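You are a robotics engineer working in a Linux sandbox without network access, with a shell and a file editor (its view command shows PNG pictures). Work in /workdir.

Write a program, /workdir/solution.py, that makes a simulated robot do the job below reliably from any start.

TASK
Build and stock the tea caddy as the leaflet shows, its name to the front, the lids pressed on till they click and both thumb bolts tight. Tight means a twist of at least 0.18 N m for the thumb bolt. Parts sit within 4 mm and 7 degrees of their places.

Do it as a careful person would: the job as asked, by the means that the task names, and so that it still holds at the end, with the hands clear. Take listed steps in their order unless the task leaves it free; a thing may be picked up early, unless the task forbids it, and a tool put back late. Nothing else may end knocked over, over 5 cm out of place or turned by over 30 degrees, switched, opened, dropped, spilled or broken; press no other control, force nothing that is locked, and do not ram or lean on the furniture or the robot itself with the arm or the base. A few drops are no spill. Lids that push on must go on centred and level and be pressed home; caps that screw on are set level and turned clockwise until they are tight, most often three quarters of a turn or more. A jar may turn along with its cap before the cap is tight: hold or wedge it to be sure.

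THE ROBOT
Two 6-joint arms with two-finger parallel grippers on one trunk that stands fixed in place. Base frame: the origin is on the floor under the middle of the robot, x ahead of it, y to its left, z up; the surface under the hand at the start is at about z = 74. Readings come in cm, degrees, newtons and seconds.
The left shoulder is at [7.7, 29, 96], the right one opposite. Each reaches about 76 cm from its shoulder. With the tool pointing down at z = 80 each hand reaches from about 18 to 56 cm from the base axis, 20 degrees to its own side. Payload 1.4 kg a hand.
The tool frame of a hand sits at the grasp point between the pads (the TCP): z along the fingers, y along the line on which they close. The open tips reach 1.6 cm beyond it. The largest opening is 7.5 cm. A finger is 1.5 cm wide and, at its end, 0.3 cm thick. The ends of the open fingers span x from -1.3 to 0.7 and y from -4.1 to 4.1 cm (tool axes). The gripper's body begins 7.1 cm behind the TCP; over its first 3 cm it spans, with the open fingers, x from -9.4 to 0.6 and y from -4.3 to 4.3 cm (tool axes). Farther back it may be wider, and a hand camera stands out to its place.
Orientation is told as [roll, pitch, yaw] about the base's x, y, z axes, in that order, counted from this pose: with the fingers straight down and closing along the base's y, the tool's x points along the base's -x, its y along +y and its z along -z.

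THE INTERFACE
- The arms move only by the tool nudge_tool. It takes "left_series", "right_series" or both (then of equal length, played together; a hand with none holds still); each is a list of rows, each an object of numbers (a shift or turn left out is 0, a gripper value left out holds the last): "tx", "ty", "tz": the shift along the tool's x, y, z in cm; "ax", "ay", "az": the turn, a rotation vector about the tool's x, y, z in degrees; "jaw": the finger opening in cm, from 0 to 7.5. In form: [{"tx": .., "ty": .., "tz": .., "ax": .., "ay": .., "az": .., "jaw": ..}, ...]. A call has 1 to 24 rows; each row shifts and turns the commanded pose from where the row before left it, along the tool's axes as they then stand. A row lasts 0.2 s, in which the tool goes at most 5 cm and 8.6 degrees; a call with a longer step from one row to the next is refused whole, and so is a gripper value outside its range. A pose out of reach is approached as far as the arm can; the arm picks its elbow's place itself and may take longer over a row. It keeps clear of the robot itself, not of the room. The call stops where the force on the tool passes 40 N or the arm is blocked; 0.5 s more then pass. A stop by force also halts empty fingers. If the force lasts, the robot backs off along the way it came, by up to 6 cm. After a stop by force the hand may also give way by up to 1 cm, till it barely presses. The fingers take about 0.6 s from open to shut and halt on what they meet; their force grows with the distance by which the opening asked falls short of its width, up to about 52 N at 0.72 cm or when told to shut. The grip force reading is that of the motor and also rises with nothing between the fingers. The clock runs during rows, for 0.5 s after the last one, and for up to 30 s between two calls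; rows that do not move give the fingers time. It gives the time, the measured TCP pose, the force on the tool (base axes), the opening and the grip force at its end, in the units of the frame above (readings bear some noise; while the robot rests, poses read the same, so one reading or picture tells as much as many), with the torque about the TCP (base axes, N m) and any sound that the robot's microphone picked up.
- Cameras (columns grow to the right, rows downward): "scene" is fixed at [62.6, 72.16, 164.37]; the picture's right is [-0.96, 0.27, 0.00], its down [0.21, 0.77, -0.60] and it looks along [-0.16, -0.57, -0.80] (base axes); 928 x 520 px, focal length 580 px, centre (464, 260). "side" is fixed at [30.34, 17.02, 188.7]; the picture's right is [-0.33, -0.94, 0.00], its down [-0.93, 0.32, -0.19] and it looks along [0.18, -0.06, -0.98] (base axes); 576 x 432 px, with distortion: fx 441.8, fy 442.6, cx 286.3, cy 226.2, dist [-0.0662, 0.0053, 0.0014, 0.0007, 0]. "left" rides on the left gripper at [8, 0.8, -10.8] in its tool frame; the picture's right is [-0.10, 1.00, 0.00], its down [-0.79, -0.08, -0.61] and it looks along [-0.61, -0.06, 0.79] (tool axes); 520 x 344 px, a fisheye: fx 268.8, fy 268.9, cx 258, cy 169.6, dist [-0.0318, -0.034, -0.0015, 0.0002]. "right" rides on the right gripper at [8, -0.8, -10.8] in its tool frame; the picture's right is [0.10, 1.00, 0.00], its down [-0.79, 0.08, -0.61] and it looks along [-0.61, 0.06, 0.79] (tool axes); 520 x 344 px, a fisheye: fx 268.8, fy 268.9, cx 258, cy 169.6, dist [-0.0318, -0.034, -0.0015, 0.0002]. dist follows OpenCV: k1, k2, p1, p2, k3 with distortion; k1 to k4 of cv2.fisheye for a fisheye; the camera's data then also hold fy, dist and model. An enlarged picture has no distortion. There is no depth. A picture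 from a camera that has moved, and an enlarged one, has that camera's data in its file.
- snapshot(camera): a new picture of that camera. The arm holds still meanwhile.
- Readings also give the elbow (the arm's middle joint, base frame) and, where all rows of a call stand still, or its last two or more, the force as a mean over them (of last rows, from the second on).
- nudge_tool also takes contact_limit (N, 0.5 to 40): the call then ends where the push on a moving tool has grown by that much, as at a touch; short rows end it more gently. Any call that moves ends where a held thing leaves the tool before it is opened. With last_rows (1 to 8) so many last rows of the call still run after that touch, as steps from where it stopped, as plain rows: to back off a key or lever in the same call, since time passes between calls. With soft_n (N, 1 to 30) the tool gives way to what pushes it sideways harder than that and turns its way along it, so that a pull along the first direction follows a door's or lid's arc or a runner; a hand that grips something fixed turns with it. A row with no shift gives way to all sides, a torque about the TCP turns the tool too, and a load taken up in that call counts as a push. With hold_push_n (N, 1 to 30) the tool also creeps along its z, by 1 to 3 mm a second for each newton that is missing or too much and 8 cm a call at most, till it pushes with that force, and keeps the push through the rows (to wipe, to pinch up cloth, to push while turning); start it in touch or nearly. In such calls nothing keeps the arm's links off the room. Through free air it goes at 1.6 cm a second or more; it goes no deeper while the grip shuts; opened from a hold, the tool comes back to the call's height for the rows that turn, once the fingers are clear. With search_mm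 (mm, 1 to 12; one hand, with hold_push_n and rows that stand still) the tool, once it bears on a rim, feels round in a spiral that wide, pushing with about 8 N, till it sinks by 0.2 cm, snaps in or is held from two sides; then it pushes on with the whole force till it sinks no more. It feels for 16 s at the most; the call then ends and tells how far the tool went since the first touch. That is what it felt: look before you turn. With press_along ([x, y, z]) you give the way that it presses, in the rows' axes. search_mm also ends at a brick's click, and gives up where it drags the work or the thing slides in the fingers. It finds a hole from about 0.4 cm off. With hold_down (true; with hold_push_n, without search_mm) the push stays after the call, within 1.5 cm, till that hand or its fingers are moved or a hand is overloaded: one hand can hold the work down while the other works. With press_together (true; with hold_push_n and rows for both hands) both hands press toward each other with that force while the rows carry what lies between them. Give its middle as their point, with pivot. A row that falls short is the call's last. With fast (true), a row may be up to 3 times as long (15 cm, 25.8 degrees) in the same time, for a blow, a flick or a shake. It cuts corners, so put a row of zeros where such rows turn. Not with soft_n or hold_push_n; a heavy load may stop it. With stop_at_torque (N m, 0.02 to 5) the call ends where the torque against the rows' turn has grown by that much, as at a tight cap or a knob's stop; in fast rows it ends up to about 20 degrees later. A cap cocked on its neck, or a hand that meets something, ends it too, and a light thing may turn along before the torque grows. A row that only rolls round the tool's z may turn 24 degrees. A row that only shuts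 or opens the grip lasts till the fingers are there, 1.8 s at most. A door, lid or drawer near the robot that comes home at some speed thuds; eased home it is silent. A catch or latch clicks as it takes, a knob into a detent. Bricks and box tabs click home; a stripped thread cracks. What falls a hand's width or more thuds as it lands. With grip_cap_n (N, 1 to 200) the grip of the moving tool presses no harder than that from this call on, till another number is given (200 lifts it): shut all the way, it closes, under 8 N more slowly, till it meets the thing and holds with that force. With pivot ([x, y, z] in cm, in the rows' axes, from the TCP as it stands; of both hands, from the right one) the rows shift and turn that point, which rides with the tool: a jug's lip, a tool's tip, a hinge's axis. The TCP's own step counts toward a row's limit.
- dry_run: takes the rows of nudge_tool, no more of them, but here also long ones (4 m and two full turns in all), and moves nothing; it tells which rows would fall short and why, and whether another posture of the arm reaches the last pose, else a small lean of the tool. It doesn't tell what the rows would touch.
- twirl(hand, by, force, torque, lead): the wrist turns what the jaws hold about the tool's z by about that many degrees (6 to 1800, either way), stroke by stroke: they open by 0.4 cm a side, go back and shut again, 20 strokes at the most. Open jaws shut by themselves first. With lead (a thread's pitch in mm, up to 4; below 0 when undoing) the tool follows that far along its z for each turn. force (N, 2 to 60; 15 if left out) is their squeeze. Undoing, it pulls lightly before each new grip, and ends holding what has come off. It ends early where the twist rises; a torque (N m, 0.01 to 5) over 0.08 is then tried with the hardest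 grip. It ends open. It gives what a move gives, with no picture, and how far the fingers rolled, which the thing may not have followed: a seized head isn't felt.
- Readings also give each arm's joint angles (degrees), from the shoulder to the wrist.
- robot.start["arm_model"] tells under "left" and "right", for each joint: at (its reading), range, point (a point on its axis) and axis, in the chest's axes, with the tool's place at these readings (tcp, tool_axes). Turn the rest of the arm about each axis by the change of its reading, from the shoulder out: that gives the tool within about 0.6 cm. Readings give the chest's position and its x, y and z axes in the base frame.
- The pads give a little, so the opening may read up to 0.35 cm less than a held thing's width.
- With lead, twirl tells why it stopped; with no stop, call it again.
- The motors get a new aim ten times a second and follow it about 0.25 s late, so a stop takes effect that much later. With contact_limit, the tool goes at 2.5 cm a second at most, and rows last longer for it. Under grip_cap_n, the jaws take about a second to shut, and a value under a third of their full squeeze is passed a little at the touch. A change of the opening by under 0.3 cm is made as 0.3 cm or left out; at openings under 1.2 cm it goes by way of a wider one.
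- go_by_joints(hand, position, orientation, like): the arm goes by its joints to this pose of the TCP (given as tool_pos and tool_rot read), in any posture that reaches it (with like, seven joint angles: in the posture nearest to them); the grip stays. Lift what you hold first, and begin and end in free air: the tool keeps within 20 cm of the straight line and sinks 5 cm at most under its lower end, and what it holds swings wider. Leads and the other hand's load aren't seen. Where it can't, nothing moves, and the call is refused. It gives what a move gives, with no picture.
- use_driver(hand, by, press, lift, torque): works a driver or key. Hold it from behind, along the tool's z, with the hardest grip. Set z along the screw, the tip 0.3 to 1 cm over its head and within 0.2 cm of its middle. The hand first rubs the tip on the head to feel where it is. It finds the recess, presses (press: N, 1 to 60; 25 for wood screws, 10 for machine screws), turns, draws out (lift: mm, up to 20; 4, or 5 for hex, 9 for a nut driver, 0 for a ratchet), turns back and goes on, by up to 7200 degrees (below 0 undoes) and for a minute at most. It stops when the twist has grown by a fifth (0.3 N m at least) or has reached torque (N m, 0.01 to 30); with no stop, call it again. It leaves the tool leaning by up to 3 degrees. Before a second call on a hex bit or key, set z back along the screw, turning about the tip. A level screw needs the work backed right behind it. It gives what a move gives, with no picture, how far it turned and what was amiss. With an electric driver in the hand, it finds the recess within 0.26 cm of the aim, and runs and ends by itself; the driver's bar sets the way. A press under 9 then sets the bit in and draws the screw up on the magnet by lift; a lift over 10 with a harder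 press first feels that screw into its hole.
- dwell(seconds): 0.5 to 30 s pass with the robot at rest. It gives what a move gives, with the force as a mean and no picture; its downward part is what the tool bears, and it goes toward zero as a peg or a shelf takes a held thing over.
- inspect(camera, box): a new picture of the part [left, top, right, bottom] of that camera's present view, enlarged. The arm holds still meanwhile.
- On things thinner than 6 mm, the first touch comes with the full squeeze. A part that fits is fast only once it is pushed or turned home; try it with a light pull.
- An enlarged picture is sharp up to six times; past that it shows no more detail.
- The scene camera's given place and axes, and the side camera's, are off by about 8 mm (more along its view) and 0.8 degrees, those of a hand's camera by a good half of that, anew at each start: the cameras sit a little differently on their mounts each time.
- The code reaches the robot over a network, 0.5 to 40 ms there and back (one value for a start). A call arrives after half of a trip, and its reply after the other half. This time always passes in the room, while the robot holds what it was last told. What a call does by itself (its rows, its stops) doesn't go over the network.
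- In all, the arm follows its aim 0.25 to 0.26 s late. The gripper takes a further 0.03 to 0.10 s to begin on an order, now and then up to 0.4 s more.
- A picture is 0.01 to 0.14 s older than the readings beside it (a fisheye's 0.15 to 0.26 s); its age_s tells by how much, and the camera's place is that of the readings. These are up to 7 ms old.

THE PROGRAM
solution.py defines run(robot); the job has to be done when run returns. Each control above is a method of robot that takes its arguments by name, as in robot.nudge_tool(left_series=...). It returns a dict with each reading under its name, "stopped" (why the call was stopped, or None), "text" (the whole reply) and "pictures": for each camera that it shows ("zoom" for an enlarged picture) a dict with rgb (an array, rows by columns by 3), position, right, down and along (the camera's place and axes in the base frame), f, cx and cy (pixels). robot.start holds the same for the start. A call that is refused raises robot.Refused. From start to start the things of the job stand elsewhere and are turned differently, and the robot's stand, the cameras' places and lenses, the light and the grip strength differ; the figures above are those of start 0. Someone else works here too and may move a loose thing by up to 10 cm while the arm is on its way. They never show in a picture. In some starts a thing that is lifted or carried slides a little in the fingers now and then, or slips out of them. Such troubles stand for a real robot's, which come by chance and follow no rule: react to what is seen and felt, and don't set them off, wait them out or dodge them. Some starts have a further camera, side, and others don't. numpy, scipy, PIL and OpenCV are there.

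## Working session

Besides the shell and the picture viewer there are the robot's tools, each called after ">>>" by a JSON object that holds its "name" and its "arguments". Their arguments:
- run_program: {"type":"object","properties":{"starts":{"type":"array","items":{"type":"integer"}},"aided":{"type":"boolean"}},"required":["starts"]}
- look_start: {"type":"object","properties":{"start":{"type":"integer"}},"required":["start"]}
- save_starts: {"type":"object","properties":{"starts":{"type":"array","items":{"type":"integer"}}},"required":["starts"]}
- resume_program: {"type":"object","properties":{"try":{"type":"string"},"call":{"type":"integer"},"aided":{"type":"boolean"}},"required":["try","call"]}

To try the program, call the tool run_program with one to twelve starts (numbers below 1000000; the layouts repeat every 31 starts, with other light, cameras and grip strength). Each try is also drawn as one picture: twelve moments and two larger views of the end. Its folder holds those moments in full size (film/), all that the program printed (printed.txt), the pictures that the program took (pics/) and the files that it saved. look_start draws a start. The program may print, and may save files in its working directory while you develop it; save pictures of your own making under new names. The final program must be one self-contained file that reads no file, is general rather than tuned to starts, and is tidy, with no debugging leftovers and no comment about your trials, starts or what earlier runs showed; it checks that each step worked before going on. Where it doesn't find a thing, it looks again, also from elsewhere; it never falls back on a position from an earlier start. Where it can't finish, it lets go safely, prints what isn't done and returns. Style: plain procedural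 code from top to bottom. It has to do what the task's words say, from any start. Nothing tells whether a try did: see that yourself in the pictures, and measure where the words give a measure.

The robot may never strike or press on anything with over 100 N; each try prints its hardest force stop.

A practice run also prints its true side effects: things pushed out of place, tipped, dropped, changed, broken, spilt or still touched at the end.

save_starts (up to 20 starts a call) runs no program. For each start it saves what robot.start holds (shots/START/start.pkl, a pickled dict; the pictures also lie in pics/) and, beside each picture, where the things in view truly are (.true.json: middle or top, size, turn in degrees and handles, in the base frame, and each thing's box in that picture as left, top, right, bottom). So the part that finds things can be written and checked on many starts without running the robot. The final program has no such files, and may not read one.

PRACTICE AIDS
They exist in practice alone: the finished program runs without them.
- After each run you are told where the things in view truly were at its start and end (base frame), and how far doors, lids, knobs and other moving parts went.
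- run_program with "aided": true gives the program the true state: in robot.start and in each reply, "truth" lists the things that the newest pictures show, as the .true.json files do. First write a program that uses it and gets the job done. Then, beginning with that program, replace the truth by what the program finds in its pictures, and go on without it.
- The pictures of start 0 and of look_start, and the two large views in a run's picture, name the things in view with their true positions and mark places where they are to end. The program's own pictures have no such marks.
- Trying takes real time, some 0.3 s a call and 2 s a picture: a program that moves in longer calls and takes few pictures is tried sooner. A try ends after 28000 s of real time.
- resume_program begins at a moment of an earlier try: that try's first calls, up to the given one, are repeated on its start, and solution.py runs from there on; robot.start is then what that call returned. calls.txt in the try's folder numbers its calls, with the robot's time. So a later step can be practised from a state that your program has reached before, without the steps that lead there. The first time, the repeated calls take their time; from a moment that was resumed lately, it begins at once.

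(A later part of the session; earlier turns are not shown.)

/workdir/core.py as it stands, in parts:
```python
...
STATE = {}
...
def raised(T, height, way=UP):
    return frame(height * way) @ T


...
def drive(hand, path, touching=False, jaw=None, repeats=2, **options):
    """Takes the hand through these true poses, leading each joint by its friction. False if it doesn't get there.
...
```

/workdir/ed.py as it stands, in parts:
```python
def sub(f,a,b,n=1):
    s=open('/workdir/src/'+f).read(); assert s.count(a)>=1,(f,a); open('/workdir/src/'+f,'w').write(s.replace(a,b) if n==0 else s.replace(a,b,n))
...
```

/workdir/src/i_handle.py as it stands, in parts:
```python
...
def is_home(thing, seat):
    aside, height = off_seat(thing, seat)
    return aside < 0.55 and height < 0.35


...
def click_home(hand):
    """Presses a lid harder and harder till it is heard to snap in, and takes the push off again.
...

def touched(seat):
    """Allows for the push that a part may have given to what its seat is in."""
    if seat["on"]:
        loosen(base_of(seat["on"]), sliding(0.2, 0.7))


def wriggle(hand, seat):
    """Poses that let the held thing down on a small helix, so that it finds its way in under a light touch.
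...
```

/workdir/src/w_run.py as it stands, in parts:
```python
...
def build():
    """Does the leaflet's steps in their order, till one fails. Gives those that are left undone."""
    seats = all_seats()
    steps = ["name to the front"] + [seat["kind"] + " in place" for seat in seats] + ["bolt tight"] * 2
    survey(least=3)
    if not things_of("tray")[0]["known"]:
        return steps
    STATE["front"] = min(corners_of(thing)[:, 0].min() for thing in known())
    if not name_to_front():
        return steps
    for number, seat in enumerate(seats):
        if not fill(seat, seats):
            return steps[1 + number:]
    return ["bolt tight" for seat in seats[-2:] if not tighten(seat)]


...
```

```bash
cd /workdir; seg(){ awk -v a="MARK $2 " -v b="MARK $3 " 'index($0,a){f=1} f{print} index($0,b){exit}' runs/$1/log.txt | grep -v -E "register|drive . [1-3]  True" | sed -E 's/(eq|dq) \[[^]]*\]//g; s/  +/ /g; s/ d \[[^]]*\]//' | cut -c1-165; }; seg 044_start18 2 3 | tail -n +9 | head -26; echo; seg 044_start18 17 18 | tail -n +8 | head -28
```

```text
127/204 drive r 19 True e [-0.16 -0.09 -0.58] F [ 0. -1. 1.] o 0.42
129/204 look#25 short divider 0.78 ri0.83/25 le0.77/162 at [ 5.97 -0.14 5.69 1.28 -0.29 -89.78] true [ 6. -0.11 5.6 ] yaw 0 tilt 0
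130/204 look#26 tray 0.91 ri0.91/494 at [0. 0. 0. 0. 0. 0.] 
137/210 look#27 short divider 0.79 ri0.84/22 le0.77/158 at [ 5.69 -0.16 4.34 0.21 0.08 -89.61] true [ 5.7 -0.2 4.3] yaw 0 tilt 1
143/215 look#28 short divider 0.80 ri0.81/23 le0.78/155 at [ 5.69 0.01 4.5 -0.05 0.09 -89.85] true [5.7 0. 4.5] yaw 0 tilt 1
150/221 look#29 short divider 0.82 ri0.81/23 le0.81/159 at [ 5.8 0.1 4.5 -0.2 0.11 -90.11] true [5.81 0.1 4.5 ] yaw 0 tilt 1
152/232 drive r 46 T True e [0.05 0.16 0.65] F [-4. -5. 2.] o 0.42
155/234 look#30 short divider 0.82 ri0.80/20 le0.81/159 at [ 5.82 0.11 4.71 0.05 0.05 -90.32] true [5.81 0.1 4.7 ] yaw 0 tilt 1
162/239 look#31 short divider 0.73 ri0.72/17 le0.71/144 at [ 5.94 -0.1 4.22 0.31 -0.36 -89.93] true [ 6. -0.11 4.2 ] yaw 0 tilt 1
168/244 look#32 short divider 0.80 ri0.81/18 le0.79/156 at [ 5.81 0.04 4.48 0.01 0.03 -89.95] true [ 5.8 -0. 4.4] yaw 0 tilt 1
170/256 drive r 46 T True e [-0.02 0.08 0.48] F [-2. -3. 1.] o 0.42
173/257 look#33 short divider 0.83 ri0.82/18 le0.83/158 at [ 5.89 -0.05 4.93 0.22 0.14 -90.03] true [ 5.9 -0.11 4.9 ] yaw 0 tilt 1
180/263 look#34 short divider 0.80 ri0.81/18 le0.80/158 at [ 5.67 0.02 4.62 -0.07 0.09 -89.93] true [5.7 0. 4.6] yaw 0 tilt 1
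187/268 look#35 short divider 0.79 ri0.81/17 le0.78/157 at [ 5.71 -0.07 4.46 -0.09 -0. -89.83] true [ 5.7 -0.1 4.4] yaw 0 tilt 1
194/274 look#36 short divider 0.80 ri0.81/16 le0.79/156 at [ 5.78 -0.06 4.54 0.04 0.06 -89.89] true [ 5.8 -0.1 4.5] yaw 0 tilt 1
196/286 drive r 46 T True e [-0.07 0. -0.2 ] F [-2. -3. -1.] o 0.42
197/288 drive r 5 T True e [-0.07 -0.01 1.18] F [-3. -0. 4.] o 0.42
198/289 drive r 4 True e [ 0.1 0.08 -0.18] F [-0. 0. -1.] o 0.42
200/289 look#37 short divider 0.85 ri0.85/18 le0.85/158 at [ 5.81 -0. 4.73 0.27 -4.62 -90.14] true [5.81 0.1 4.7 ] yaw 0 tilt 5
206/294 look#38 short divider 0.83 ri0.80/17 le0.83/158 at [ 5.88 0.1 4.47 -0.05 0.2 -90.12] true [5.91 0.09 4.4 ] yaw 0 tilt 1
213/300 look#39 short divider 0.79 ri0.78/17 le0.79/157 at [ 5.57 0.03 4.5 -0.13 0.31 -89.82] true [5.6 0. 4.4] yaw 0 tilt 2
216/302 look#40 short divider 0.81 ri0.78/16 le0.81/159 at [ 5.63 -0.15 4.48 -0.01 -0.19 -89.73] true [ 5.7 -0.1 4.4] yaw 0 tilt 1
218/313 drive r 46 T True e [-0.06 0.1 -0.23] F [-2. -3. 0.] o 0.42
219/315 drive r 5 T True e [ 0.09 -0.03 0.35] F [-0. 1. 5.] o 0.42
221/318 drive r 4 True e [0.24 0.11 0.1 ] F [ 3. 4. -1.] o 1.6
222/318 look#41 short divider 0.98 ri0.98/92 at [ 5.7 0.02 1.2 -0.85 -0.14 -90.02] true [5.81 0.1 1.2 ] yaw 0 tilt 0

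817/1092 drive r 16 True e [-0.3 0.1 -0.44] F [-1. -0. -2.] o 2.58
818/1092 look#172 bolt 0.98 ri0.98/63 at [38.05 10.75 11.1 -0.77 -0.52 -0.13] 
820/1099 drive r 27 True e [-0.02 -0.04 -0.51] F [-3. -4. -2.] o 2.58
823/1099 look#173 bolt 0.77 ri0.89/61 le0.64/101 sc0.85/93 at [-14.09 0.45 15.45 -0.5 -1.01 59.75] 
826/1099 look#174 tray 0.80 ri0.00/0 le0.85/652 si0.72/431 at [ 0. 0. 0. 0. 0. -0.] 
834/1106 look#175 bolt 0.81 ri0.92/61 le0.66/94 sc0.89/84 at [-14.36 -0.02 14.21 0.2 0.2 59.97] 
839/1110 look#176 bolt 0.78 ri0.90/61 le0.60/95 sc0.90/81 at [-14.19 -0.02 14.16 -0.06 -0.07 59.81] 
840/1113 drive r 4 T True e [ 0.11 -0.04 0.08] F [ 1. 2. -0.] o 2.58
841/1119 drive r 23 T True e [0.16 0.21 0.8 ] F [-1. -2. 1.] o 2.58
842/1122 drive r 13 True e [ 0.1 -0.14 0.58] F [-4. -4. -2.] o 2.58
845/1122 look#177 bolt 0.81 ri0.88/63 le0.73/104 sc0.84/91 at [-14.3 0.18 15.57 -0.14 0.25 60.07] 
854/1130 look#178 bolt 0.78 x2 ri0.89/61 le0.66/94 sc0.82/87 at [-14.2 0.18 14.3 -0. -0.12 59.97] 
862/1136 look#179 bolt 0.77 ri0.91/63 le0.59/95 sc0.85/85 at [-14.19 0.16 14.46 0.01 -0.12 59.93] 
870/1143 look#180 bolt 0.75 ri0.89/62 le0.58/89 sc0.84/76 at [-14.24 0.06 13.84 0.31 -0.07 60.09] 
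871/1146 drive r 4 T True e [ 0.07 -0.2 -0.29] F [3. 2. 0.] o 2.58
872/1151 drive r 22 T True e [0.04 0.09 0.8 ] F [ 0. -2. 1.] o 2.58
873/1154 drive r 13 True e [0.06 0.09 0.5 ] F [-3. -3. -2.] o 2.58
876/1154 look#181 bolt 0.76 ri0.90/62 le0.63/100 sc0.82/92 at [-14.49 0.3 15.52 0.5 -0.04 59.95] 
883/1160 look#182 bolt 0.78 ri0.92/62 le0.57/94 sc0.91/83 at [-14.23 -0.03 14.1 0.01 0.09 59.95] 
884/1163 drive r 4 T True e [-0.03 0.03 -0.09] F [ 2. 2. -0.] o 2.58
885/1168 drive r 22 T True e [0.06 0.22 0.81] F [-0. -0. 2.] o 2.58
886/1172 drive r 13 True e [ 0.12 -0.04 0.11] F [-4. -6. -4.] o 2.58
889/1172 look#183 bolt 0.78 ri0.92/61 le0.63/100 sc0.85/89 at [-14.38 0.15 15.16 -0.6 0.05 59.99] 
897/1178 look#184 bolt 0.77 ri0.90/61 le0.64/98 sc0.83/90 at [-14.41 0.24 14.85 0.7 0. 59.86] 
905/1184 look#185 bolt 0.75 ri0.93/61 le0.48/92 sc0.90/83 at [-14.17 0.01 14.1 -0.18 -0.04 59.9 ] 
906/1187 drive r 4 T True e [-0.04 0.05 0.15] F [2. 3. 0.] o 2.58
907/1193 drive r 23 T True e [-0.02 0.11 0.8 ] F [-1. -3. 2.] o 2.58
908/1196 drive r 13 True e [ 0.17 -0.27 0.21] F [-4. -5. -2.] o 2.58
```

```bash
cd /workdir; seg(){ awk -v a="MARK $2 " -v b="MARK $3 " 'index($0,a){f=1} f{print} index($0,b){exit}' runs/$1/log.txt | grep -v -E "drive . [1-3]  True" | sed -E 's/(eq|dq) \[[^]]*\]//g; s/  +/ /g; s/ d \[[^]]*\]//' | cut -c1-165; }; seg 044_start18 17 18 | grep -v register| tail -9; echo; seg 044_start16 17 18 | tail -n +25 | head -24; for r in runs/04[34]* runs/039* runs/034*; do awk '/MARK 17/{f=1} /MARK 19/{f=0} f' $r/log.txt | grep -E "drive . (1[0-9]|2[0-9]) T" | sed -E 's/.* e \[([^]]*)\].*/\1/' | awk '{printf "%s ", $3}'; echo -n "| "; done
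```

```text
907/1193 drive r 23 T True e [-0.02 0.11 0.8 ] F [-1. -3. 2.] o 2.58
908/1196 drive r 13 True e [ 0.17 -0.27 0.21] F [-4. -5. -2.] o 2.58
911/1196 look#186 bolt 0.78 ri0.89/62 le0.63/101 sc0.86/92 at [-14.32 0.22 15.24 1.05 0.06 59.68] 
917/1201 look#187 bolt 0.77 ri0.92/61 le0.60/92 sc0.84/80 at [-14.16 0.1 14.24 -0.03 -0.12 59.95] 
918/1204 drive r 4 T True e [-0.06 0.04 0.07] F [ 2. 3. -1.] o 2.58
919/1209 drive r 23 T True e [-0.02 0.1 0.37] F [-2. -4. 4.] o 2.58
922/1212 drive r 4 True e [-0.04 0.24 0.28] F [-0. -0. 0.] o 3.17
923/1212 look#188 bolt 0.79 ri0.79/26 at [-14.18 0. 2.3 0.34 0.18 60. ] 
923/1212 MARK 18 real 3765

667/914 find long rack True [35.69 -2.41] [35.66 -2.42]
668/922 drive l 19 True e [ 0.03 0.05 -0.38] F [-1. -1. -1.] o 7.45
671/922 register ['scene'] False 0.42 of 47
671/922 find tray True [46.89 -3.54] [46.99 -3.44]
672/926 drive r 9 True e [0.06 0.08 0.1 ] F [ 1. 1. -1.] o 2.58
675/926 register ['right'] False 0.00 of 0
675/926 look#149 bolt 0.98 ri1.00/57 sc0.98/100 si0.89/19 at [-14.65 -0.07 16.1 0.52 0.68 60.43] 
677/926 register ['right'] False 0.00 of 0
677/926 look#150 tray 0.70 ri0.00/0 sc0.70/638 at [ 0. 0. 0. 0. 0. -0.] 
685/933 register ['right'] False 0.00 of 0
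685/933 look#151 bolt 0.94 ri0.99/57 sc0.99/91 si0.57/17 at [-14.38 0.27 14.7 0.48 -0.28 59.81] 
690/936 register ['right'] False 0.00 of 0
690/936 look#152 bolt 0.95 ri1.00/57 sc0.95/88 si0.74/13 at [-14.25 -0.05 14.08 -0.21 0.05 60.06] 
691/939 drive r 4 T True e [-0.03 -0.01 0.04] F [4. 4. 0.] o 2.58
692/944 drive r 23 T True e [-0.1 -0.06 0.37] F [-2. -3. 3.] o 2.58
694/947 drive r 4 True e [0.27 0.25 0.69] F [-2. -3. -2.] o 3.15
697/947 look#153 bolt 0.79 ri0.88/18 sc0.72/24 si1.00/2 at [-14.21 0.01 2.35 -0.07 0.09 60. ] 
697/947 MARK 18 real 2789
0.33 0.46 0.35 | 0.38 0.41 | 0.47 0.39 | 0.67 0.31 | 0.38 0.39 | 0.37 0.38 | 0.38 0.39 | 0.8 0.8 0.81 0.8 0.37 0.44 | 0.38 0.42 | 0.38 0.33 0.35 | 0.78 0.42 0.39 | | 0.36 0.35 0.34 | 0.44 0.41 0.4 | 0.36 0.42 | | 
```

```bash
cd /workdir; cat > tmp/p.py <<'E'
from ed import *
f='i_handle.py'
sub(f,'''                touched(seat)
                if lid:
                    click_home(hand)
''','''                if thing["kind"] == "bolt" and not is_home(thing, seat):
                    drive(hand, wriggle(hand, dict(seat, local=raised(seat["local"], -0.4), sunk=0.7)), True)
                touched(seat)
                if lid:
                    click_home(hand)
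''')
sub('w_run.py','''            return steps[1 + number:]
''','''            return steps[1 + number:]
        print(f"{steps[1 + number].capitalize()} after {STATE['reply']['time']:.0f} s.")
''')
E
PYTHONPATH=. python3 tmp/p.py; sed -n '150,$p' src/d_belief.py; cat src/f_find.py
```

```text
    return tally


def support(tally):
    """The share of the edges that were borne out; less where the things' ends were not."""
    borne, due = tally.reshape(2, -1, 2).sum(1)
    return min(borne[0] / max(due[0], 1e-6), (borne[1] + 1) / (due[1] + 1) + 0.15)


def arm_bodies(hand):
    """The gripper and the arm's links, as things that can be in the way."""
    points = linkage(hand["on"]["q"])[0] * [1, SIDE[hand["side"]], 1]
    bodies = [hand]
    for model, a, b in zip(LINKS, points, points[1:]):
        z = unit(b - a)
        x = unit(np.cross(z, [-a[1] + FOOT[1] * SIDE[hand["side"]], a[0] - FOOT[0], 0]))
        bodies.append(dict(T=frame(a, np.c_[x, np.cross(z, x), z]), shape=model))
    return bodies


def known(but=()):
    return [thing for thing in STATE["things"] if thing["known"] and not any(thing is other for other in but)]


def whole_scene(but=()):
    return known(but) + [PLATE] + [body for hand in STATE["hands"].values() for body in arm_bodies(hand)]


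def things_of(kind):
    return [thing for thing in STATE["things"] if thing["kind"] == kind]


def call(name, **arguments):
    """Calls the robot, and notes its readings and what it heard."""
    reply = getattr(STATE["robot"], name)(**arguments)
    STATE["heard"] += " ".join(line for line in reply["text"].split("\n") if line.startswith("heard"))
    if name not in ("snapshot", "inspect"):
        take_readings(reply)
    return reply


def take_readings(reply):
    STATE["reply"] = reply
    for side, hand in STATE["hands"].items():
        roll, pitch, yaw = reply[side + "_tool_rot"]
        arm = hand["on"]
        arm["read"] = tool(reply[side + "_tool_pos"], yaw, -pitch, roll)
        q = inverse(arm["read"], side)
        if np.abs(q - arm["q"]).max() > 0.5:
            T = true_pose(side, q, arm["errors"])
            arm["effects"] = np.array([between(T, true_pose(side, q, arm["errors"] + 0.01 * a)) * 100
                                       for a in np.eye(len(ARM_DOUBT))]).T
        # What the arm's model leaves unexplained changes as the arm moves on.
        kept, rows = np.exp(-norm(q - arm["q"]) / 25), hand["rows"]
        hand["local"], arm["q"] = screw(kept * between(np.eye(4), hand["local"])), q
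        STATE["cov"][rows] *= kept
        STATE["cov"][:, rows] *= kept
        loosen(hand, HAND_DOUBT * np.sqrt(1 - kept ** 2))
        if abs(reply[side + "_opening"] - hand["opening"]) > 0.03:
            hand["opening"] = reply[side + "_opening"]
            hand["shape"] = gripper_shape(hand["opening"])
    refresh()


def set_up(robot):
    STATE.clear()
    STATE.update(robot=robot, heard="", bodies=[], things=[], hands={}, cameras={},
                 cov=np.zeros((0, 0)), drift=np.zeros(0))
    for side in SIDE:
        size = len(ARM_DOUBT)
        arm = new_body("arm", np.eye(4), size=size, side=side, q=np.zeros(6), errors=np.zeros(size),
                       effects=np.zeros((6, size)))
        loosen(arm, ARM_DOUBT)
        STATE["hands"][side] = new_body("hand", np.eye(4), arm, side=side, opening=-1, holds=None, width=0)
    take_readings(robot.start)
    for hand in STATE["hands"].values():
        hand.update(aim=hand["on"]["read"], adrift=True, parked=None)
    for name, picture in robot.start["pictures"].items():
        hand = STATE["hands"].get(name)
        mount = new_body("mount", inv(hand["T"]) @ given_pose(picture) if hand else given_pose(picture), hand)
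        loosen(mount, np.repeat([0.45, 0.35] if hand else [0.9, 0.8], 3) * [1, 1, 1 if hand else 1.6, 1, 1, 1])
        camera = new_body("camera", np.eye(4), mount, white=white_of(picture["rgb"]), placed=False)
        camera["whole"] = make_view(picture, camera)
        STATE["cameras"][name] = camera
    counts = {"short divider": 3, "lid": 3, "post": 2, "bolt": 2}
    for kind, model in SHAPES.items():
        for _ in range(counts.get(kind, 1)):
            STATE["things"].append(new_body(kind, np.eye(4), shape=model, known=False, lost=False, done=False,
                                            sunk=HOLDERS[kind][2] if kind in HOLDERS else 0))
    for kind, (holder, places, _) in HOLDERS.items():
        for thing, place in zip(things_of(kind), places):
            thing.update(on=things_of(holder)[0], local=place)


def take_view(name, focus=None):
    """A new picture; with focus (some points), an enlarged one of these, or None if they are out of sight."""
    camera = STATE["cameras"][name]
    # Seen from afar, the things are never quite where the hands found them: such a view gets some freedom of its own.
    middle = np.array([45, 10, TABLE]) if focus is None else focus.mean(0)
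    put(camera, camera["on"]["T"], camera["on"], VIEW_DOUBT * (focus is not None or name not in SIDE), frame(middle))
    if focus is None:
        if name in SIDE:
            loosen(STATE["hands"][name], LOOK_DOUBT)
        camera["whole"] = make_view(call("snapshot", camera=name)["pictures"][name], camera)
        return camera["whole"]
    uv = project(camera["whole"], focus)
    if not in_picture(camera["whole"], uv.mean(0), 12):
        return None
    middle, half = (uv.min(0) + uv.max(0)) / 2, np.maximum(np.ptp(uv, axis=0) / 2 + 6, 40)
    size = camera["whole"]["image"].shape[1::-1]
    box = np.r_[np.maximum(middle - half, 0), np.minimum(middle + half, size)]
    return make_view(call("inspect", camera=name, box=[int(v) for v in box])["pictures"]["zoom"], camera)


# ---------------------------------------------------------------- finding things

GRID_STEP = 0.8
GRID = np.stack(np.meshgrid(np.arange(12, 92, GRID_STEP), np.arange(-72, 76, GRID_STEP), [TABLE], indexing="ij"),
                -1)[:, :, 0]


def likeness(a, b):
    """How alike two colours are (0 to 1), going more by hue than by brightness."""
    d = np.log(np.asarray(a) + 0.06) - np.log(np.asarray(b) + 0.06)
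    return np.exp(-0.5 * (((d[..., 0] - d[..., 1]) / 0.17) ** 2 + ((d[..., 2] - d[..., 1]) / 0.27) ** 2
                          + (d.mean(-1) / 0.45) ** 2))


def with_riders(thing):
    return [thing] + [rider for other in STATE["things"] if other["on"] is thing for rider in with_riders(other)]


def is_held(thing):
    return thing["on"] is not None and thing["on"]["kind"] == "hand"


def base_of(thing):
    """The thing that this one stands in, or itself."""
    return base_of(thing["on"]) if thing["on"] and not is_held(thing) else thing


def corners_of(thing, grow=0.0):
    model = thing["shape"]
    return carry(thing["T"], list(itertools.product(*zip(model["low"] - grow, model["high"] + grow))))


def middle_of(thing):
    return carry(thing["T"], thing["shape"]["middle"])


def has_fallen(thing):
    return thing["on"] is None and lean(thing["T"]) > 25


def lying_poses(thing):
    """The poses, over a level surface, in which a thing lies when it has fallen over."""
    points = surface(thing["shape"])[:, :3]
    return [frame(-UP * (points @ rot(turn)[2]).min(), rot(turn)) for turn in LYING.get(thing["kind"], ())]


def colour_fit(view, group, scene):
    """How well the picture has the things' colours, how well the table's round them, and how much of them shows."""
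    eye = view["camera"]["T"][:3, 3]
    corners = np.vstack([corners_of(thing, 1.2) for thing in group])
    low, high = corners.min(0), corners.max(0)
    P = low + (high - low) * np.random.default_rng(0).random((900, 3))
    uv, rays = project(view, P), unit(P - eye)
    paint, owner = render(group + scene, eye, rays)
    like = likeness(sample(view["image"], uv[None])[0], paint)
    usable = in_picture(view, uv) & np.isfinite(like)
    on_it, round_it = usable & (owner >= 0) & (owner < len(group)), usable & (owner < 0)
    whole = cast(group, eye, rays)[1] >= 0
    return (like[on_it].sum() / max(on_it.sum(), 1), (like[round_it].sum() + 1) / (round_it.sum() + 1),
            on_it.sum() / max(whole.sum(), 1))


def patch_of(thing, rest):
    """The middle and the size of the patch of colour that a thing makes when it rests in this pose."""
    model = thing["shape"]
    if lean(rest):
        corners = carry(rest, model["solids"][0]["corners"])
        return corners.mean(0), np.ptp(corners, axis=0)
    middle = {"stand": (0, 5.5, 0.75), "sugar": (0, 0, 1)}.get(thing["kind"], (0, 0, 0.4))
    return middle * np.array([1, 1, model["high"][2]]), model["high"] - model["low"]


def patches(view, thing, rest, scene, near):
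    """Places on the table where the picture has a patch of the thing's colour and size, with the patch's heading."""
    model, eye = thing["shape"], view["camera"]["T"][:3, 3]
    middle, size = patch_of(thing, rest)
    white = thing["kind"] == "sugar"
    P = GRID + UP * middle[2]
    uv = project(view, P)
    image = sample(view["image"], uv)
    free = in_picture(view, uv) & (norm(GRID - near[0]) < near[1] + size[0] if near else True)
    paint, owner = render(scene, eye, unit(P[free] - eye))
    free[free] = (owner < 0) | (likeness(image[free], paint) < 0.3) & (lean(rest) > 0)
    like = (free * likeness(image, 0.85 * np.array(COLOUR[model["solids"][0]["colour"]]))).astype(np.float32)
    if white:
        # On the white table this carton stands out only by its bright top.
        level = cv2.morphologyEx(image.mean(-1), cv2.MORPH_CLOSE, np.ones((3, 3)))
        ring = cv2.dilate(level, cv2.circle(np.zeros((15, 15), np.uint8), (7, 7), 7, 1))
        like *= np.clip((level - cv2.blur(ring, (3, 3))) / 0.15 + 0.2, 0, 1)
    half = int((size[:2].max() / 2 + 4.5) / GRID_STEP)
    offsets = GRID_STEP * np.stack(np.meshgrid(*[np.arange(-half, half + 1)] * 2, [0], indexing="ij"), -1)[:, :, 0]
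    yaws = np.arange(0, 180, 10) if size[0] > 1.5 * size[1] else [0]
    scores = []
    for yaw in yaws:
        beyond = (np.abs(offsets @ rot([0, 0, yaw])) - size / 2).max(-1)
        core, rim = beyond < 0.3, (beyond > 2.5) & (beyond < 4.2)
        scores.append(cv2.filter2D(like, -1, (core / core.sum() - rim / rim.sum()).astype(np.float32)))
    best, spots = np.max(scores, axis=0), []
    while len(spots) < (8 if white else 5) and best.max() > 0.07:
        at = np.unravel_index(best.argmax(), best.shape)
        spots.append((GRID[at], yaws[np.argmax([score[at] for score in scores])] if len(yaws) > 1 else None))
        best[norm(GRID - GRID[at]) < max(4, 0.4 * size[0])] = 0
    return spots


def guesses(view, thing, rest, scene, near):
    """Poses at which the edges of the thing, resting so, roughly show in the view, with a score for each."""
    found_poses, eye, middle = [], view["camera"]["T"][:3, 3], patch_of(thing, rest)[0]
    symmetry = 360 if lean(rest) else thing["shape"]["symmetry"]
    members = [(inv(thing["T"]) @ rider["T"], rider["shape"]) for rider in with_riders(thing)]
    shifts = np.array([(x, y, 0) for x in np.arange(-3.6, 3.7, 0.6) for y in np.arange(-3.6, 3.7, 0.6)])
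    spots = patches(view, thing, rest, scene, near)
    for spot, yaw in list(spots) if lean(rest) else ():
        # What has fallen may lie on the thing that shows behind it.
        ray = unit(spot + middle[2] * UP - eye)
        height = (eye + ray * cast(scene, eye, ray[None])[0])[2] - TABLE
        spots += [(spot + ray * height / ray[2], yaw)] if 0.5 < height < RIM + 0.5 else []
    for spot, yaw in spots:
        blur = int(np.clip(round(0.3 * view["focal"][0] / norm(spot - eye)), 1, 5))
        tried = []
        for turn in np.arange(0, max(symmetry, 1), 15) if yaw is None else yaw + np.array([-5, 0, 5]):
            if thing["known"] and symmetry:
                turn = heading(thing["T"][:, 0]) + wrap(turn - heading(thing["T"][:, 0]), symmetry)
            T = spin(turn, spot) @ frame(middle * [-1, -1, 0]) @ rest
            group = [dict(T=T @ local, shape=model) for local, model in members]
            found = edges(view, group, group + scene)
            amount = found["weight"].sum()
            if amount > 2:
                found = thinned(found, 70)
                score = agreement(view, found, edge_points(group, found) + shifts[:, None], blur)
                tried.append((score.max(), amount, frame(shifts[score.argmax()]) @ T))
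        tried.sort(key=lambda guess: -guess[0] * guess[1] ** 0.5)
        found_poses += [(score, T) for score, _, T in tried[:2 if symmetry == 360 else 1]]
    return found_poses


def in_rack(thing):
    return thing["on"] is not None and thing["on"]["kind"].endswith("rack")


def tip_in_rack(divider, tip):
    """Sets a divider into the nearest slot of its rack, leaning by so much."""
    slot = min(HOLDERS[divider["kind"]][1], key=lambda slot: norm((slot - divider["local"])[:3, 3]))
    T = divider["on"]["T"] @ slot @ frame(UP / 3, rot([tip, 0, 0])) @ frame(-UP / 3)
    put(divider, T, divider["on"], np.array([0.05, 0.05, 0.05, 3, 0.5, 0.3]))


def find_leans(views, group, scene):
    """In its rack a divider stands upright or leans over to either side: takes for each what the views show."""
    for divider in filter(in_rack, group):
        scores = {}
        for tip in (0, -RACK_LEAN, RACK_LEAN):
            tip_in_rack(divider, tip)
            shown = [(view, edges(view, [divider], scene)) for view in views]
            scores[tip] = sum(agreement(view, found, edge_points([divider], found)[None], 3)[0]
                              for view, found in shown if len(found["uv"]) >= 10)
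        tip_in_rack(divider, max(scores, key=scores.get))


def measure(views, group, scene, spans=(6, 4, 3)):
    """Seeks and fits a thing with its riders. Leaning dividers then count as upright, for the fingers right them."""
    find_leans(views, group, scene)
    seek(views, group, scene)
    find_leans(views, group, scene)
    tally = fit(views, group, scene, spans)
    for divider in filter(in_rack, group):
        tip_in_rack(divider, 0)
    return tally


def try_pose(thing, T, view, scene):
    """Fits the thing to the view from about T. Gives how much the picture then looks like it (up to about 1)."""
    group = with_riders(thing)
    doubt = [1, 1, 0.5, 6, 6, 7] if lean(T) > 25 else sliding(1.0, 6 if thing["shape"]["symmetry"] else 0)
    put(thing, T, None, doubt, frame(carry(T, thing["shape"]["middle"])))
    tally = measure([view], group, group + scene, (4, 3))
    colour, table, shown = colour_fit(view, group, scene)
    # Many parts close together show their edges less well, and are not mistaken for anything else.
    allowance = 1 + 0.025 * max(len(group) - 5, 0)
    return allowance * support(tally) * min(colour / 0.45, 1) * min(table / 0.55, 1) * min(shown / 0.7, 1)


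def find(thing, views):
    """Looks for a thing: where it was, round there, and lying down; or anywhere if it is new. True if it is found."""
    group = with_riders(thing)
    scene, before, place = whole_scene(group), remember(), thing["T"][:3, 3]
    best, after = 0.72, None
    if thing["known"] and views:
        view = max(views, key=lambda view: edges(view, group, group + scene)["weight"].sum())
        if try_pose(thing, thing["T"], view, scene) > 0.62:
            after = remember()
        recall(before)
    searches = [([np.eye(4)], (place, 13)), (lying_poses(thing), (place, 30))]
    for rests, near in searches if thing["known"] else [([np.eye(4)], None)]:
        ranked = [(*guess, view) for view in views for rest in rests if not after
                  for guess in guesses(view, thing, rest, scene, near)]
        for _, T, view in sorted(ranked, key=lambda guess: -guess[0])[:4]:
            thing["sunk"] = 0
            score = try_pose(thing, T, view, scene)
            if score > best:
                best, after = score, remember()
            recall(before)
            if best > 0.85:
                break
    if after:
        recall(after)
        for member in group:
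            member.update(known=True, lost=False)
    return bool(after)


def backdrop(but=()):
    """The things that stand where they were last seen."""
    return [thing for thing in known(but) if not base_of(thing)["lost"] and base_of(thing)["on"] is None]


def register(view, but=()):
    """Fits the standing things to a new view, and marks those that are gone. False if the view would not fit."""
    things, scene, before, camera = backdrop(but), whole_scene(), remember(), view["camera"]
    if not things:
        return False
    tries = []
    for nudged in (False, True) if camera["on"]["on"] else (False,):
        for thing in things:
            if thing["on"] is None:
                loosen(thing, sliding(0.05, 0.2) * (8 if nudged else 1 if camera["on"]["on"] else 0))
        if nudged:
            loosen(camera["on"]["on"], 2 * LOOK_DOUBT)
        seek([view], things, scene)
        tally = fit([view], things, scene)
        tries.append((support(tally) - 0.08 * nudged, tally, remember()))
        recall(before)
        if support(tally) > 0.7:
            break
    score, tally, after = max(tries, key=FIRST)
    if tally[1, ..., 0].sum() < 10 or score < 0.48:
        return False
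    recall(after)
    camera["placed"] = True
    for thing, borne, due in zip(things, *tally[:, 0, :, 0]):
        if thing["on"] is None and due > 10 and borne < 0.25 * due:
            thing["lost"] = True
    return True


def calibrate_camera(hand, views):
    """Finds where a hand's camera sits from the outline of the open fingers in its pictures."""
    fingers = [new_body("fingers", np.eye(4), hand, shape=finger_shape(hand["opening"]))]
    before, tries = remember(), []
    for view in views:
        seek([view], fingers, fingers)
        tries.append((support(fit(views, fingers, fingers, (4, 3, 3))), remember()))
        recall(before)
    score, after = max(tries, key=FIRST)
    recall(after)
    return score
```

```bash
cd /workdir; cat src/c_vision.py; cat mock.py | head -70
```

```text
# ---------------------------------------------------------------- pictures and edges

def white_of(rgb):
    """The colour of the table top, which fills much of a whole picture."""
    pixels = rgb[::4, ::4].reshape(-1, 3).astype(np.float32)
    level = pixels.sum(1)
    low, high = np.percentile(level, [65, 92])
    return np.median(pixels[(level >= low) & (level <= high)], axis=0) + 1


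def given_pose(picture):
    u, _, vt = np.linalg.svd(np.c_[picture["right"], picture["down"], picture["along"]])
    return frame(picture["position"], u @ vt)


def make_view(picture, camera):
    light = cv2.GaussianBlur((picture["rgb"] / camera["white"]).astype(np.float32) ** 2, (0, 0), 0.7)
    return dict(camera=camera, light=light, image=np.sqrt(light), lens=picture.get("model"), dist=picture.get("dist"),
                focal=np.array([picture["f"], picture.get("fy", picture["f"])]),
                centre=np.array([picture["cx"], picture["cy"]]) - 0.5, slopes={})


def project(view, P):
    T, k = view["camera"]["T"], view["dist"]
    Q = (np.asarray(P, float) - T[:3, 3]) @ T[:3, :3]
    if view["lens"] == "fisheye":
        r = np.maximum(np.hypot(Q[..., 0], Q[..., 1]), 1e-9)
        t = np.minimum(np.arctan2(r, Q[..., 2]), 1.35)
        s = t * t
        xy = Q[..., :2] * (t * (1 + s * (k[0] + s * (k[1] + s * (k[2] + s * k[3])))) / r)[..., None]
    else:
        xy = Q[..., :2] / np.maximum(Q[..., 2:], 1e-3)
        if k is not None:
            x, y = xy[..., 0], xy[..., 1]
            s = np.minimum(x * x + y * y, 3)
            g = 1 + s * (k[0] + s * (k[1] + s * k[4]))
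            xy = np.stack([x * g + 2 * k[2] * x * y + k[3] * (s + 2 * x * x),
                           y * g + k[2] * (s + 2 * y * y) + 2 * k[3] * x * y], -1)
    return xy * view["focal"] + view["centre"]


def in_picture(view, uv, margin=3):
    height, width = view["image"].shape[:2]
    inside = ((uv > margin) & (uv < np.array([width, height]) - 1 - margin)).all(-1)
    return inside & (norm(uv - view["centre"]) < 0.48 * width - margin) if view["lens"] == "fisheye" else inside


def sample(image, uv):
    return cv2.remap(image, uv.astype(np.float32), None, cv2.INTER_LINEAR, borderMode=cv2.BORDER_REPLICATE)


def first_hits(solid, eye, rays):
    """How far each ray (a column) goes to a convex solid (infinite if it misses), and the normal there."""
    along = solid["normals"] @ rays + 1e-12
    t = (solid["limits"] - solid["normals"] @ eye)[:, None] / along
    entries = np.where(along < 0, t, -1e9)
    enter, leave = entries.max(0), np.where(along > 0, t, 1e9).min(0)
    normal = solid["normals"][entries.argmax(0)]
    if solid["radius"]:
        e, flat = eye[:2] - solid["centre"], rays[:2]
        a, b = (flat ** 2).sum(0), e @ flat
        root = b * b - a * (e @ e - solid["radius"] ** 2)
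        half = np.sqrt(np.maximum(root, 0))
        wall = (-b - half) / a
        leave = np.where(root > 0, np.minimum(leave, (-b + half) / a), -1e9)
        outward = np.c_[(e + (flat * wall).T) / solid["radius"], 0 * wall]
        normal, enter = np.where((wall > enter)[:, None], outward, normal), np.maximum(enter, wall)
    return np.where((enter < leave) & (enter > 0), enter, np.inf), normal


def cast(scene, eye, rays):
    """Depth, place in the scene's list (-1 for the table), colour and normal of what each ray meets first."""
    depth = np.where(rays[:, 2] < -1e-3, (TABLE - eye[2]) / np.minimum(rays[:, 2], -1e-3), 1e4)
    owner, colour, normals = np.full(len(rays), -1), np.ones((len(rays), 3)), np.tile(UP, (len(rays), 1))
    for number, thing in enumerate(scene):
        R, model = thing["T"][:3, :3], thing["shape"]
        origin, own = (eye - thing["T"][:3, 3]) @ R, R.T @ rays.T + 1e-12
        a, b = (model["low"] - 1e-3 - origin)[:, None] / own, (model["high"] + 1e-3 - origin)[:, None] / own
        near = np.flatnonzero(np.maximum(np.minimum(a, b).max(0), 0) < np.maximum(a, b).min(0))
        for solid in model["solids"] if len(near) else ():
            far, normal = first_hits(solid, origin, own[:, near])
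            hit = far < depth[near]
            k = near[hit]
            depth[k], owner[k], colour[k], normals[k] = far[hit], number, COLOUR[solid["colour"]], normal[hit] @ R.T
    return depth, owner, colour, normals


def render(scene, eye, rays):
    """The colour along each ray, and whose it is. Sides are darker than tops; gaps and the table near things too."""
    depth, owner, colour, normals = cast(scene, eye, rays)
    ahead = (eye + rays * depth[:, None] + 0.9 * normals).T
    light, shut_in = 0.6 + 0.4 * np.maximum(normals[:, 2], 0), np.zeros(len(rays), bool)
    for thing in scene:
        T, model = thing["T"], thing["shape"]
        if model["high"][2] > 1.5 and T[2, 3] < TABLE + 1.5:
            own = T[:3, :3].T @ (ahead - T[:3, 3:])
            gap = np.sqrt(((own - np.clip(own, model["low"][:, None], model["high"][:, None])) ** 2).sum(0))
            light *= 1 - 0.25 * np.exp(-gap / 2.5) * (owner < 0) * (T[2, 3] < TABLE + 0.2)
            shut_in |= (gap == 0) & (owner >= 0) & (model is not SHAPES["stand"])
    metal = np.isin(colour[:, 2], [COLOUR[name][2] for name in ("gold", "brass", "steel")])
    return colour * np.where(metal, 1, light * np.where(shut_in, 0.55, 1))[:, None], owner


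def outline(model, eye, gap):
    """Points on a shape's edges, with their directions, in the shape's frame."""
    points, ways, lines = [np.zeros((0, 3))], [np.zeros((0, 3))], list(model["lines"])
    for x, y, r, z0, z1 in model["rounds"]:
        a = np.linspace(0, 2 * np.pi, int(np.clip(6.3 * r / gap, 10, 90)), endpoint=False)
        for z in (z0, z1):
            points.append(np.c_[x + r * np.cos(a), y + r * np.sin(a), z + 0 * a])
            ways.append(np.c_[-np.sin(a), np.cos(a), 0 * a])
        e = eye[:2] - (x, y)
        spread = np.arccos(min(1, r / max(norm(e), 1e-6)))
        for a in np.arctan2(e[1], e[0]) + np.array([-spread, spread]):
            lines.append([[x + r * np.cos(a), y + r * np.sin(a), z] for z in (z0, z1)])
    lines = np.array(lines)
    count = np.round(norm(lines[:, 1] - lines[:, 0]) / gap + 0.2).astype(int)
    k = np.repeat(np.arange(len(count)), count)
    t = (np.arange(len(k)) - np.repeat(np.cumsum(count) - count, count) + 0.5) / count[k]
    along = lines[k, 1] - lines[k, 0]
    return np.vstack(points + [lines[k, 0] + along * t[:, None]]), np.vstack(ways + [unit(along)])


def surface(model, room=0.0):
    """Points all over a shape's edges, each with this much room round it."""
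    points = outline(model, np.array([50.0, 0, 0]), 0.8)[0]
    return np.c_[points, np.full(len(points), room)]


def edges(view, things, scene):
    """The edges of these things that the view should show, with the step of colour across each."""
    eye, focal = view["camera"]["T"][:3, 3], view["focal"][0]
    parts = []
    for number, thing in enumerate(things):
        T, model = thing["T"], thing["shape"]
        origin = carry(inv(T), eye)
        far = max(norm(origin - model["middle"]), 10)
        points, ways = outline(model, origin, min(6 * far / focal, 1.0))
        parts.append((points, carry(T, points), ways @ T[:3, :3].T, np.full(len(points), number)))
    local, P, ways, who = [np.concatenate(column) for column in zip(*parts)]
    far, rays = norm(P - eye), unit(P - eye)
    across = np.cross(rays, ways)
    k = np.flatnonzero(in_picture(view, project(view, P)) & (norm(across) > 0.25))
    k = k[cast(scene, eye, rays[k])[0] > far[k] - 0.05]
    pixel = unit(across[k]) / focal
    seen = render(scene, eye, np.vstack([rays[k] + s * pixel for s in (-2.6, -0.7, 0.7, 2.6)]))[0].reshape(4, -1, 3)
    step, clutter = seen[2] - seen[1], norm(seen[0] - seen[1]) + norm(seen[3] - seen[2])
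    keep = (norm(step) > 0.07) & np.isfinite(clutter)
    k, step, clutter, pixel = k[keep], step[keep], clutter[keep], pixel[keep]
    uv = project(view, P[k])
    normal = unit(project(view, P[k] + 0.01 * ways[k]) - uv)[:, ::-1] * (1, -1)
    normal *= np.sign((normal * (project(view, eye + rays[k] + pixel) - uv)).sum(1))[:, None]
    hue = step - 0.5 * step.mean(1, keepdims=True)
    weight = np.minimum(norm(step) / 0.5, 1) * norm(across[k]) * np.where(clutter > 0.3 * norm(step), 0.35, 1)
    # Between two pale greys, or two shades of one hue, shadows decide which side is the brighter.
    ratio = np.log(seen[2, keep] / seen[1, keep])
    shades = (np.ptp(ratio, axis=1) < 0.2) & (np.abs(ratio.mean(1)) < 0.4)
    either = (seen[1:3, keep].min((0, 2)) > 0.7) & (np.ptp(seen[1:3, keep], axis=2).max(0) < 0.08)
    weight, either = np.where(shades & ~either, 0.6, 1) * weight, either | shades
    return dict(local=local[k], who=who[k], uv=uv, normal=normal, weight=weight, either=either,
                level=seen[1:3, keep].mean((0, 2)), probe=hue / (hue * step).sum(1)[:, None])


def match(view, found, span):
    """The offset in pixels from each edge to the best fitting step in the picture, and how sure that is."""
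    offsets, along = np.arange(-span - 2, span + 3), found["normal"][:, ::-1] * (1, -1)
    light = sum(sample(view["light"], (found["uv"] + s * along)[:, None] + offsets[:, None] * found["normal"][:, None])
                for s in (-1.7, 0, 1.7)) / 3
    level = np.sqrt(light).mean(1, keepdims=True) + 0.01
    light = light / (2 * level) * np.clip(found["level"][:, None, None] / level.mean(2, keepdims=True), 1, 1.8)
    steps = ((light[:, 2:] - light[:, :-2]) * found["probe"][:, None]).sum(2)
    steps = np.where(found["either"][:, None], np.abs(steps), steps)
    middle, offsets = steps[:, 1:-1], offsets[2:-2]
    peak = (middle >= steps[:, :-2]) & (middle > steps[:, 2:]) & (middle > 0.08)
    score = peak * np.minimum(middle, 0.6) * np.exp(-0.5 * (offsets / (0.6 * span + 0.5)) ** 2)
    i, j = np.arange(len(score)), score.argmax(1)
    a, b, c = steps[i, j], steps[i, j + 1], steps[i, j + 2]
    fine = np.clip(0.5 * (a - c) / np.minimum(a - 2 * b + c, -1e-6), -0.5, 0.5)
    return offsets[j] + fine, peak[i, j] * np.clip(b / 0.3, 0, 1)


def agreement(view, found, P, blur):
    """For each placing P of the edge points, how well the blurred picture bears them out (0 to 1)."""
    if blur not in view["slopes"]:
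        image = cv2.GaussianBlur(view["image"], (0, 0), blur)
        view["slopes"][blur] = [cv2.Sobel(image, cv2.CV_32F, a, 1 - a) * float(0.31 * np.hypot(blur, 1))
                                for a in (1, 0)]
    uv, normal = project(view, P), found["normal"]
    gx, gy = [np.einsum("snc,nc->sn", sample(g, uv), found["probe"].astype(np.float32)) for g in view["slopes"][blur]]
    across, along = gx * normal[:, 0] + gy * normal[:, 1], np.abs(gx * normal[:, 1] - gy * normal[:, 0])
    across = np.where(found["either"], np.maximum(across, -0.7 * across), across)
    return np.clip((across - 0.7 * along) / 0.6, 0, 1) @ found["weight"] / found["weight"].sum()


def thinned(found, most):
    total = np.cumsum(found["weight"])
    k = np.unique(np.searchsorted(total, (np.arange(most) + 0.5) / most * total[-1]))
    return {name: column[k] for name, column in found.items()}


def edge_points(things, found):
    T = np.array([thing["T"] for thing in things])[found["who"]]
    return np.einsum("nij,nj->ni", T[:, :3, :3], found["local"]) + T[:, :3, 3]


"""Control-flow smoke test: ideal arms, no vision."""
import sys,os,time,pickle
exec(open('/workdir/core.py').read())
def look(hand,thing,*a,**k): return .9
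def take_view(*a,**k): return None
def lies_as_believed(*a): return True
def survey(*a,**k): return True
FRICTION=FRICTION*0
def search(v):
    for t in STATE['things']: t['lost']=False
exec(open('/workdir/src/x_dev.py').read().split("def look(hand,thing")[0]+"def drive(hand,path"+open('/workdir/src/x_dev.py').read().split("def drive(hand,path")[1].split("def packed")[0])
class Mock:
    def __init__(s): s.T={k:h['on']['read'].copy() for k,h in STATE['hands'].items()}; s.o={k:7.5 for k in SIDE}; s.t=0; s.turn=0; s.text=''; s.stop=None
    def reply(s):
        r=dict(time=s.t,text=s.text,stopped=s.stop,pictures={})
        for k in SIDE:
            y,t,ro=tool_angles(s.T[k]); r.update({k+'_tool_pos':s.T[k][:3,3].tolist(),k+'_tool_rot':[ro,-t,y],k+'_opening':s.o[k],k+'_ft_force':[0,0,0],k+'_ft_torque':[0,0,.3*(s.turn>700 and s.o[k]<3)]})
        return r
    def nudge_tool(s,**k):
        DEV['calls']+=1; s.text=''; s.stop=None; s.t+=.5
        for side in SIDE:
            rows=k.get(side+'_series',[]); assert len(rows)<=24; f=3 if k.get('fast') else 1
            for row in rows:
                x=np.array([row.get(n,0) for n in('tx','ty','tz','ax','ay','az')]); assert norm(x[:3])<=5*f and norm(x[3:])<=8.6*f,x
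                s.T[side]=s.T[side]@screw(x); s.t+=.2
                if 'stop_at_torque' in k:
                    s.turn+=abs(x[5])
                    if s.turn>700: s.stop='torque'; break
                if 'jaw' in row:
                    h=STATE['hands'][side]; p=carry(h['T'],PAD); near=[t for t in known() if t['kind'] in GRIPS and (np.abs(np.clip(q:=carry(inv(t['T']),p),t['shape']['low'],t['shape']['high'])-q)<.85).all()]
                    w=[h['width'] for t in near if h['width']<s.o[side]+.1]
                    s.o[side]=max([row['jaw']]+w[-1:])
            if rows and 'hold_push_n' in k: s.text='heard: snap'
        return s.reply()
def start(s):
    STATE.clear(); STATE.update(pickle.load(open(f'/workdir/tmp/S{s}.pkl','rb'))); STATE['heard']=''
    for t in STATE['things']: t.update(shape=SHAPES[t['kind']],sunk=HOLDERS[t['kind']][2] if t['kind'] in HOLDERS else 0,lost=False,done=False)
    for h in STATE['hands'].values(): h.update(parked=None,adrift=True,aim=h['on']['read'],holds=None,width=0)
    for h in STATE['hands'].values(): h['shape']=gripper_shape(7.5)
    m=STATE['robot']=Mock(); DEV.update(log=open(f'/workdir/tmp/mock{s}.txt','w'),calls=0); STATE['reply']=m.reply()
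    STATE['front']=min(corners_of(t)[:,0].min() for t in known()); tray=things_of('tray')[0]
    if tray['T'][1,0]>0: put(tray,tray['T']@spin(180),None,sliding(.1,.1))
    return m
if __name__=='__main__':
  for s in sys.argv[1:]:
    m=start(s); t0=time.time(); seats=all_seats()
    r=[fill(seat,seats) for seat in seats]
    for n in (18,19): m.turn=0; r.append(tighten(seats[n]))
    print(s,''.join('.X'[not x] for x in r),DEV['calls'],'%.0f'%m.t,'real %.0f'%(time.time()-t0),flush=True)
```

```bash
cd /workdir && cat build.sh && ./build.sh && wc solution.py && awk 'length>120' solution.py | head && python3 -m py_compile solution.py && grep -n "wriggle" solution.py
```

```text
#!/bin/bash
# build.sh [dev file]: joins the parts into solution.py
cd /workdir; cat src/[a-w]_*.py > core.py
if [ -n "$1" ]; then cat core.py src/x_dev.py "$1" > solution.py; else cp core.py solution.py; fi
  2304  14652 112340 solution.py
1812:def wriggle(hand, seat):
1848:            drive(hand, wriggle(hand, seat) if gently and not (lid and attempt % 2) else straight, True)
1859:                    drive(hand, wriggle(hand, dict(seat, local=raised(seat["local"], -0.4), sunk=0.7)), True)
```

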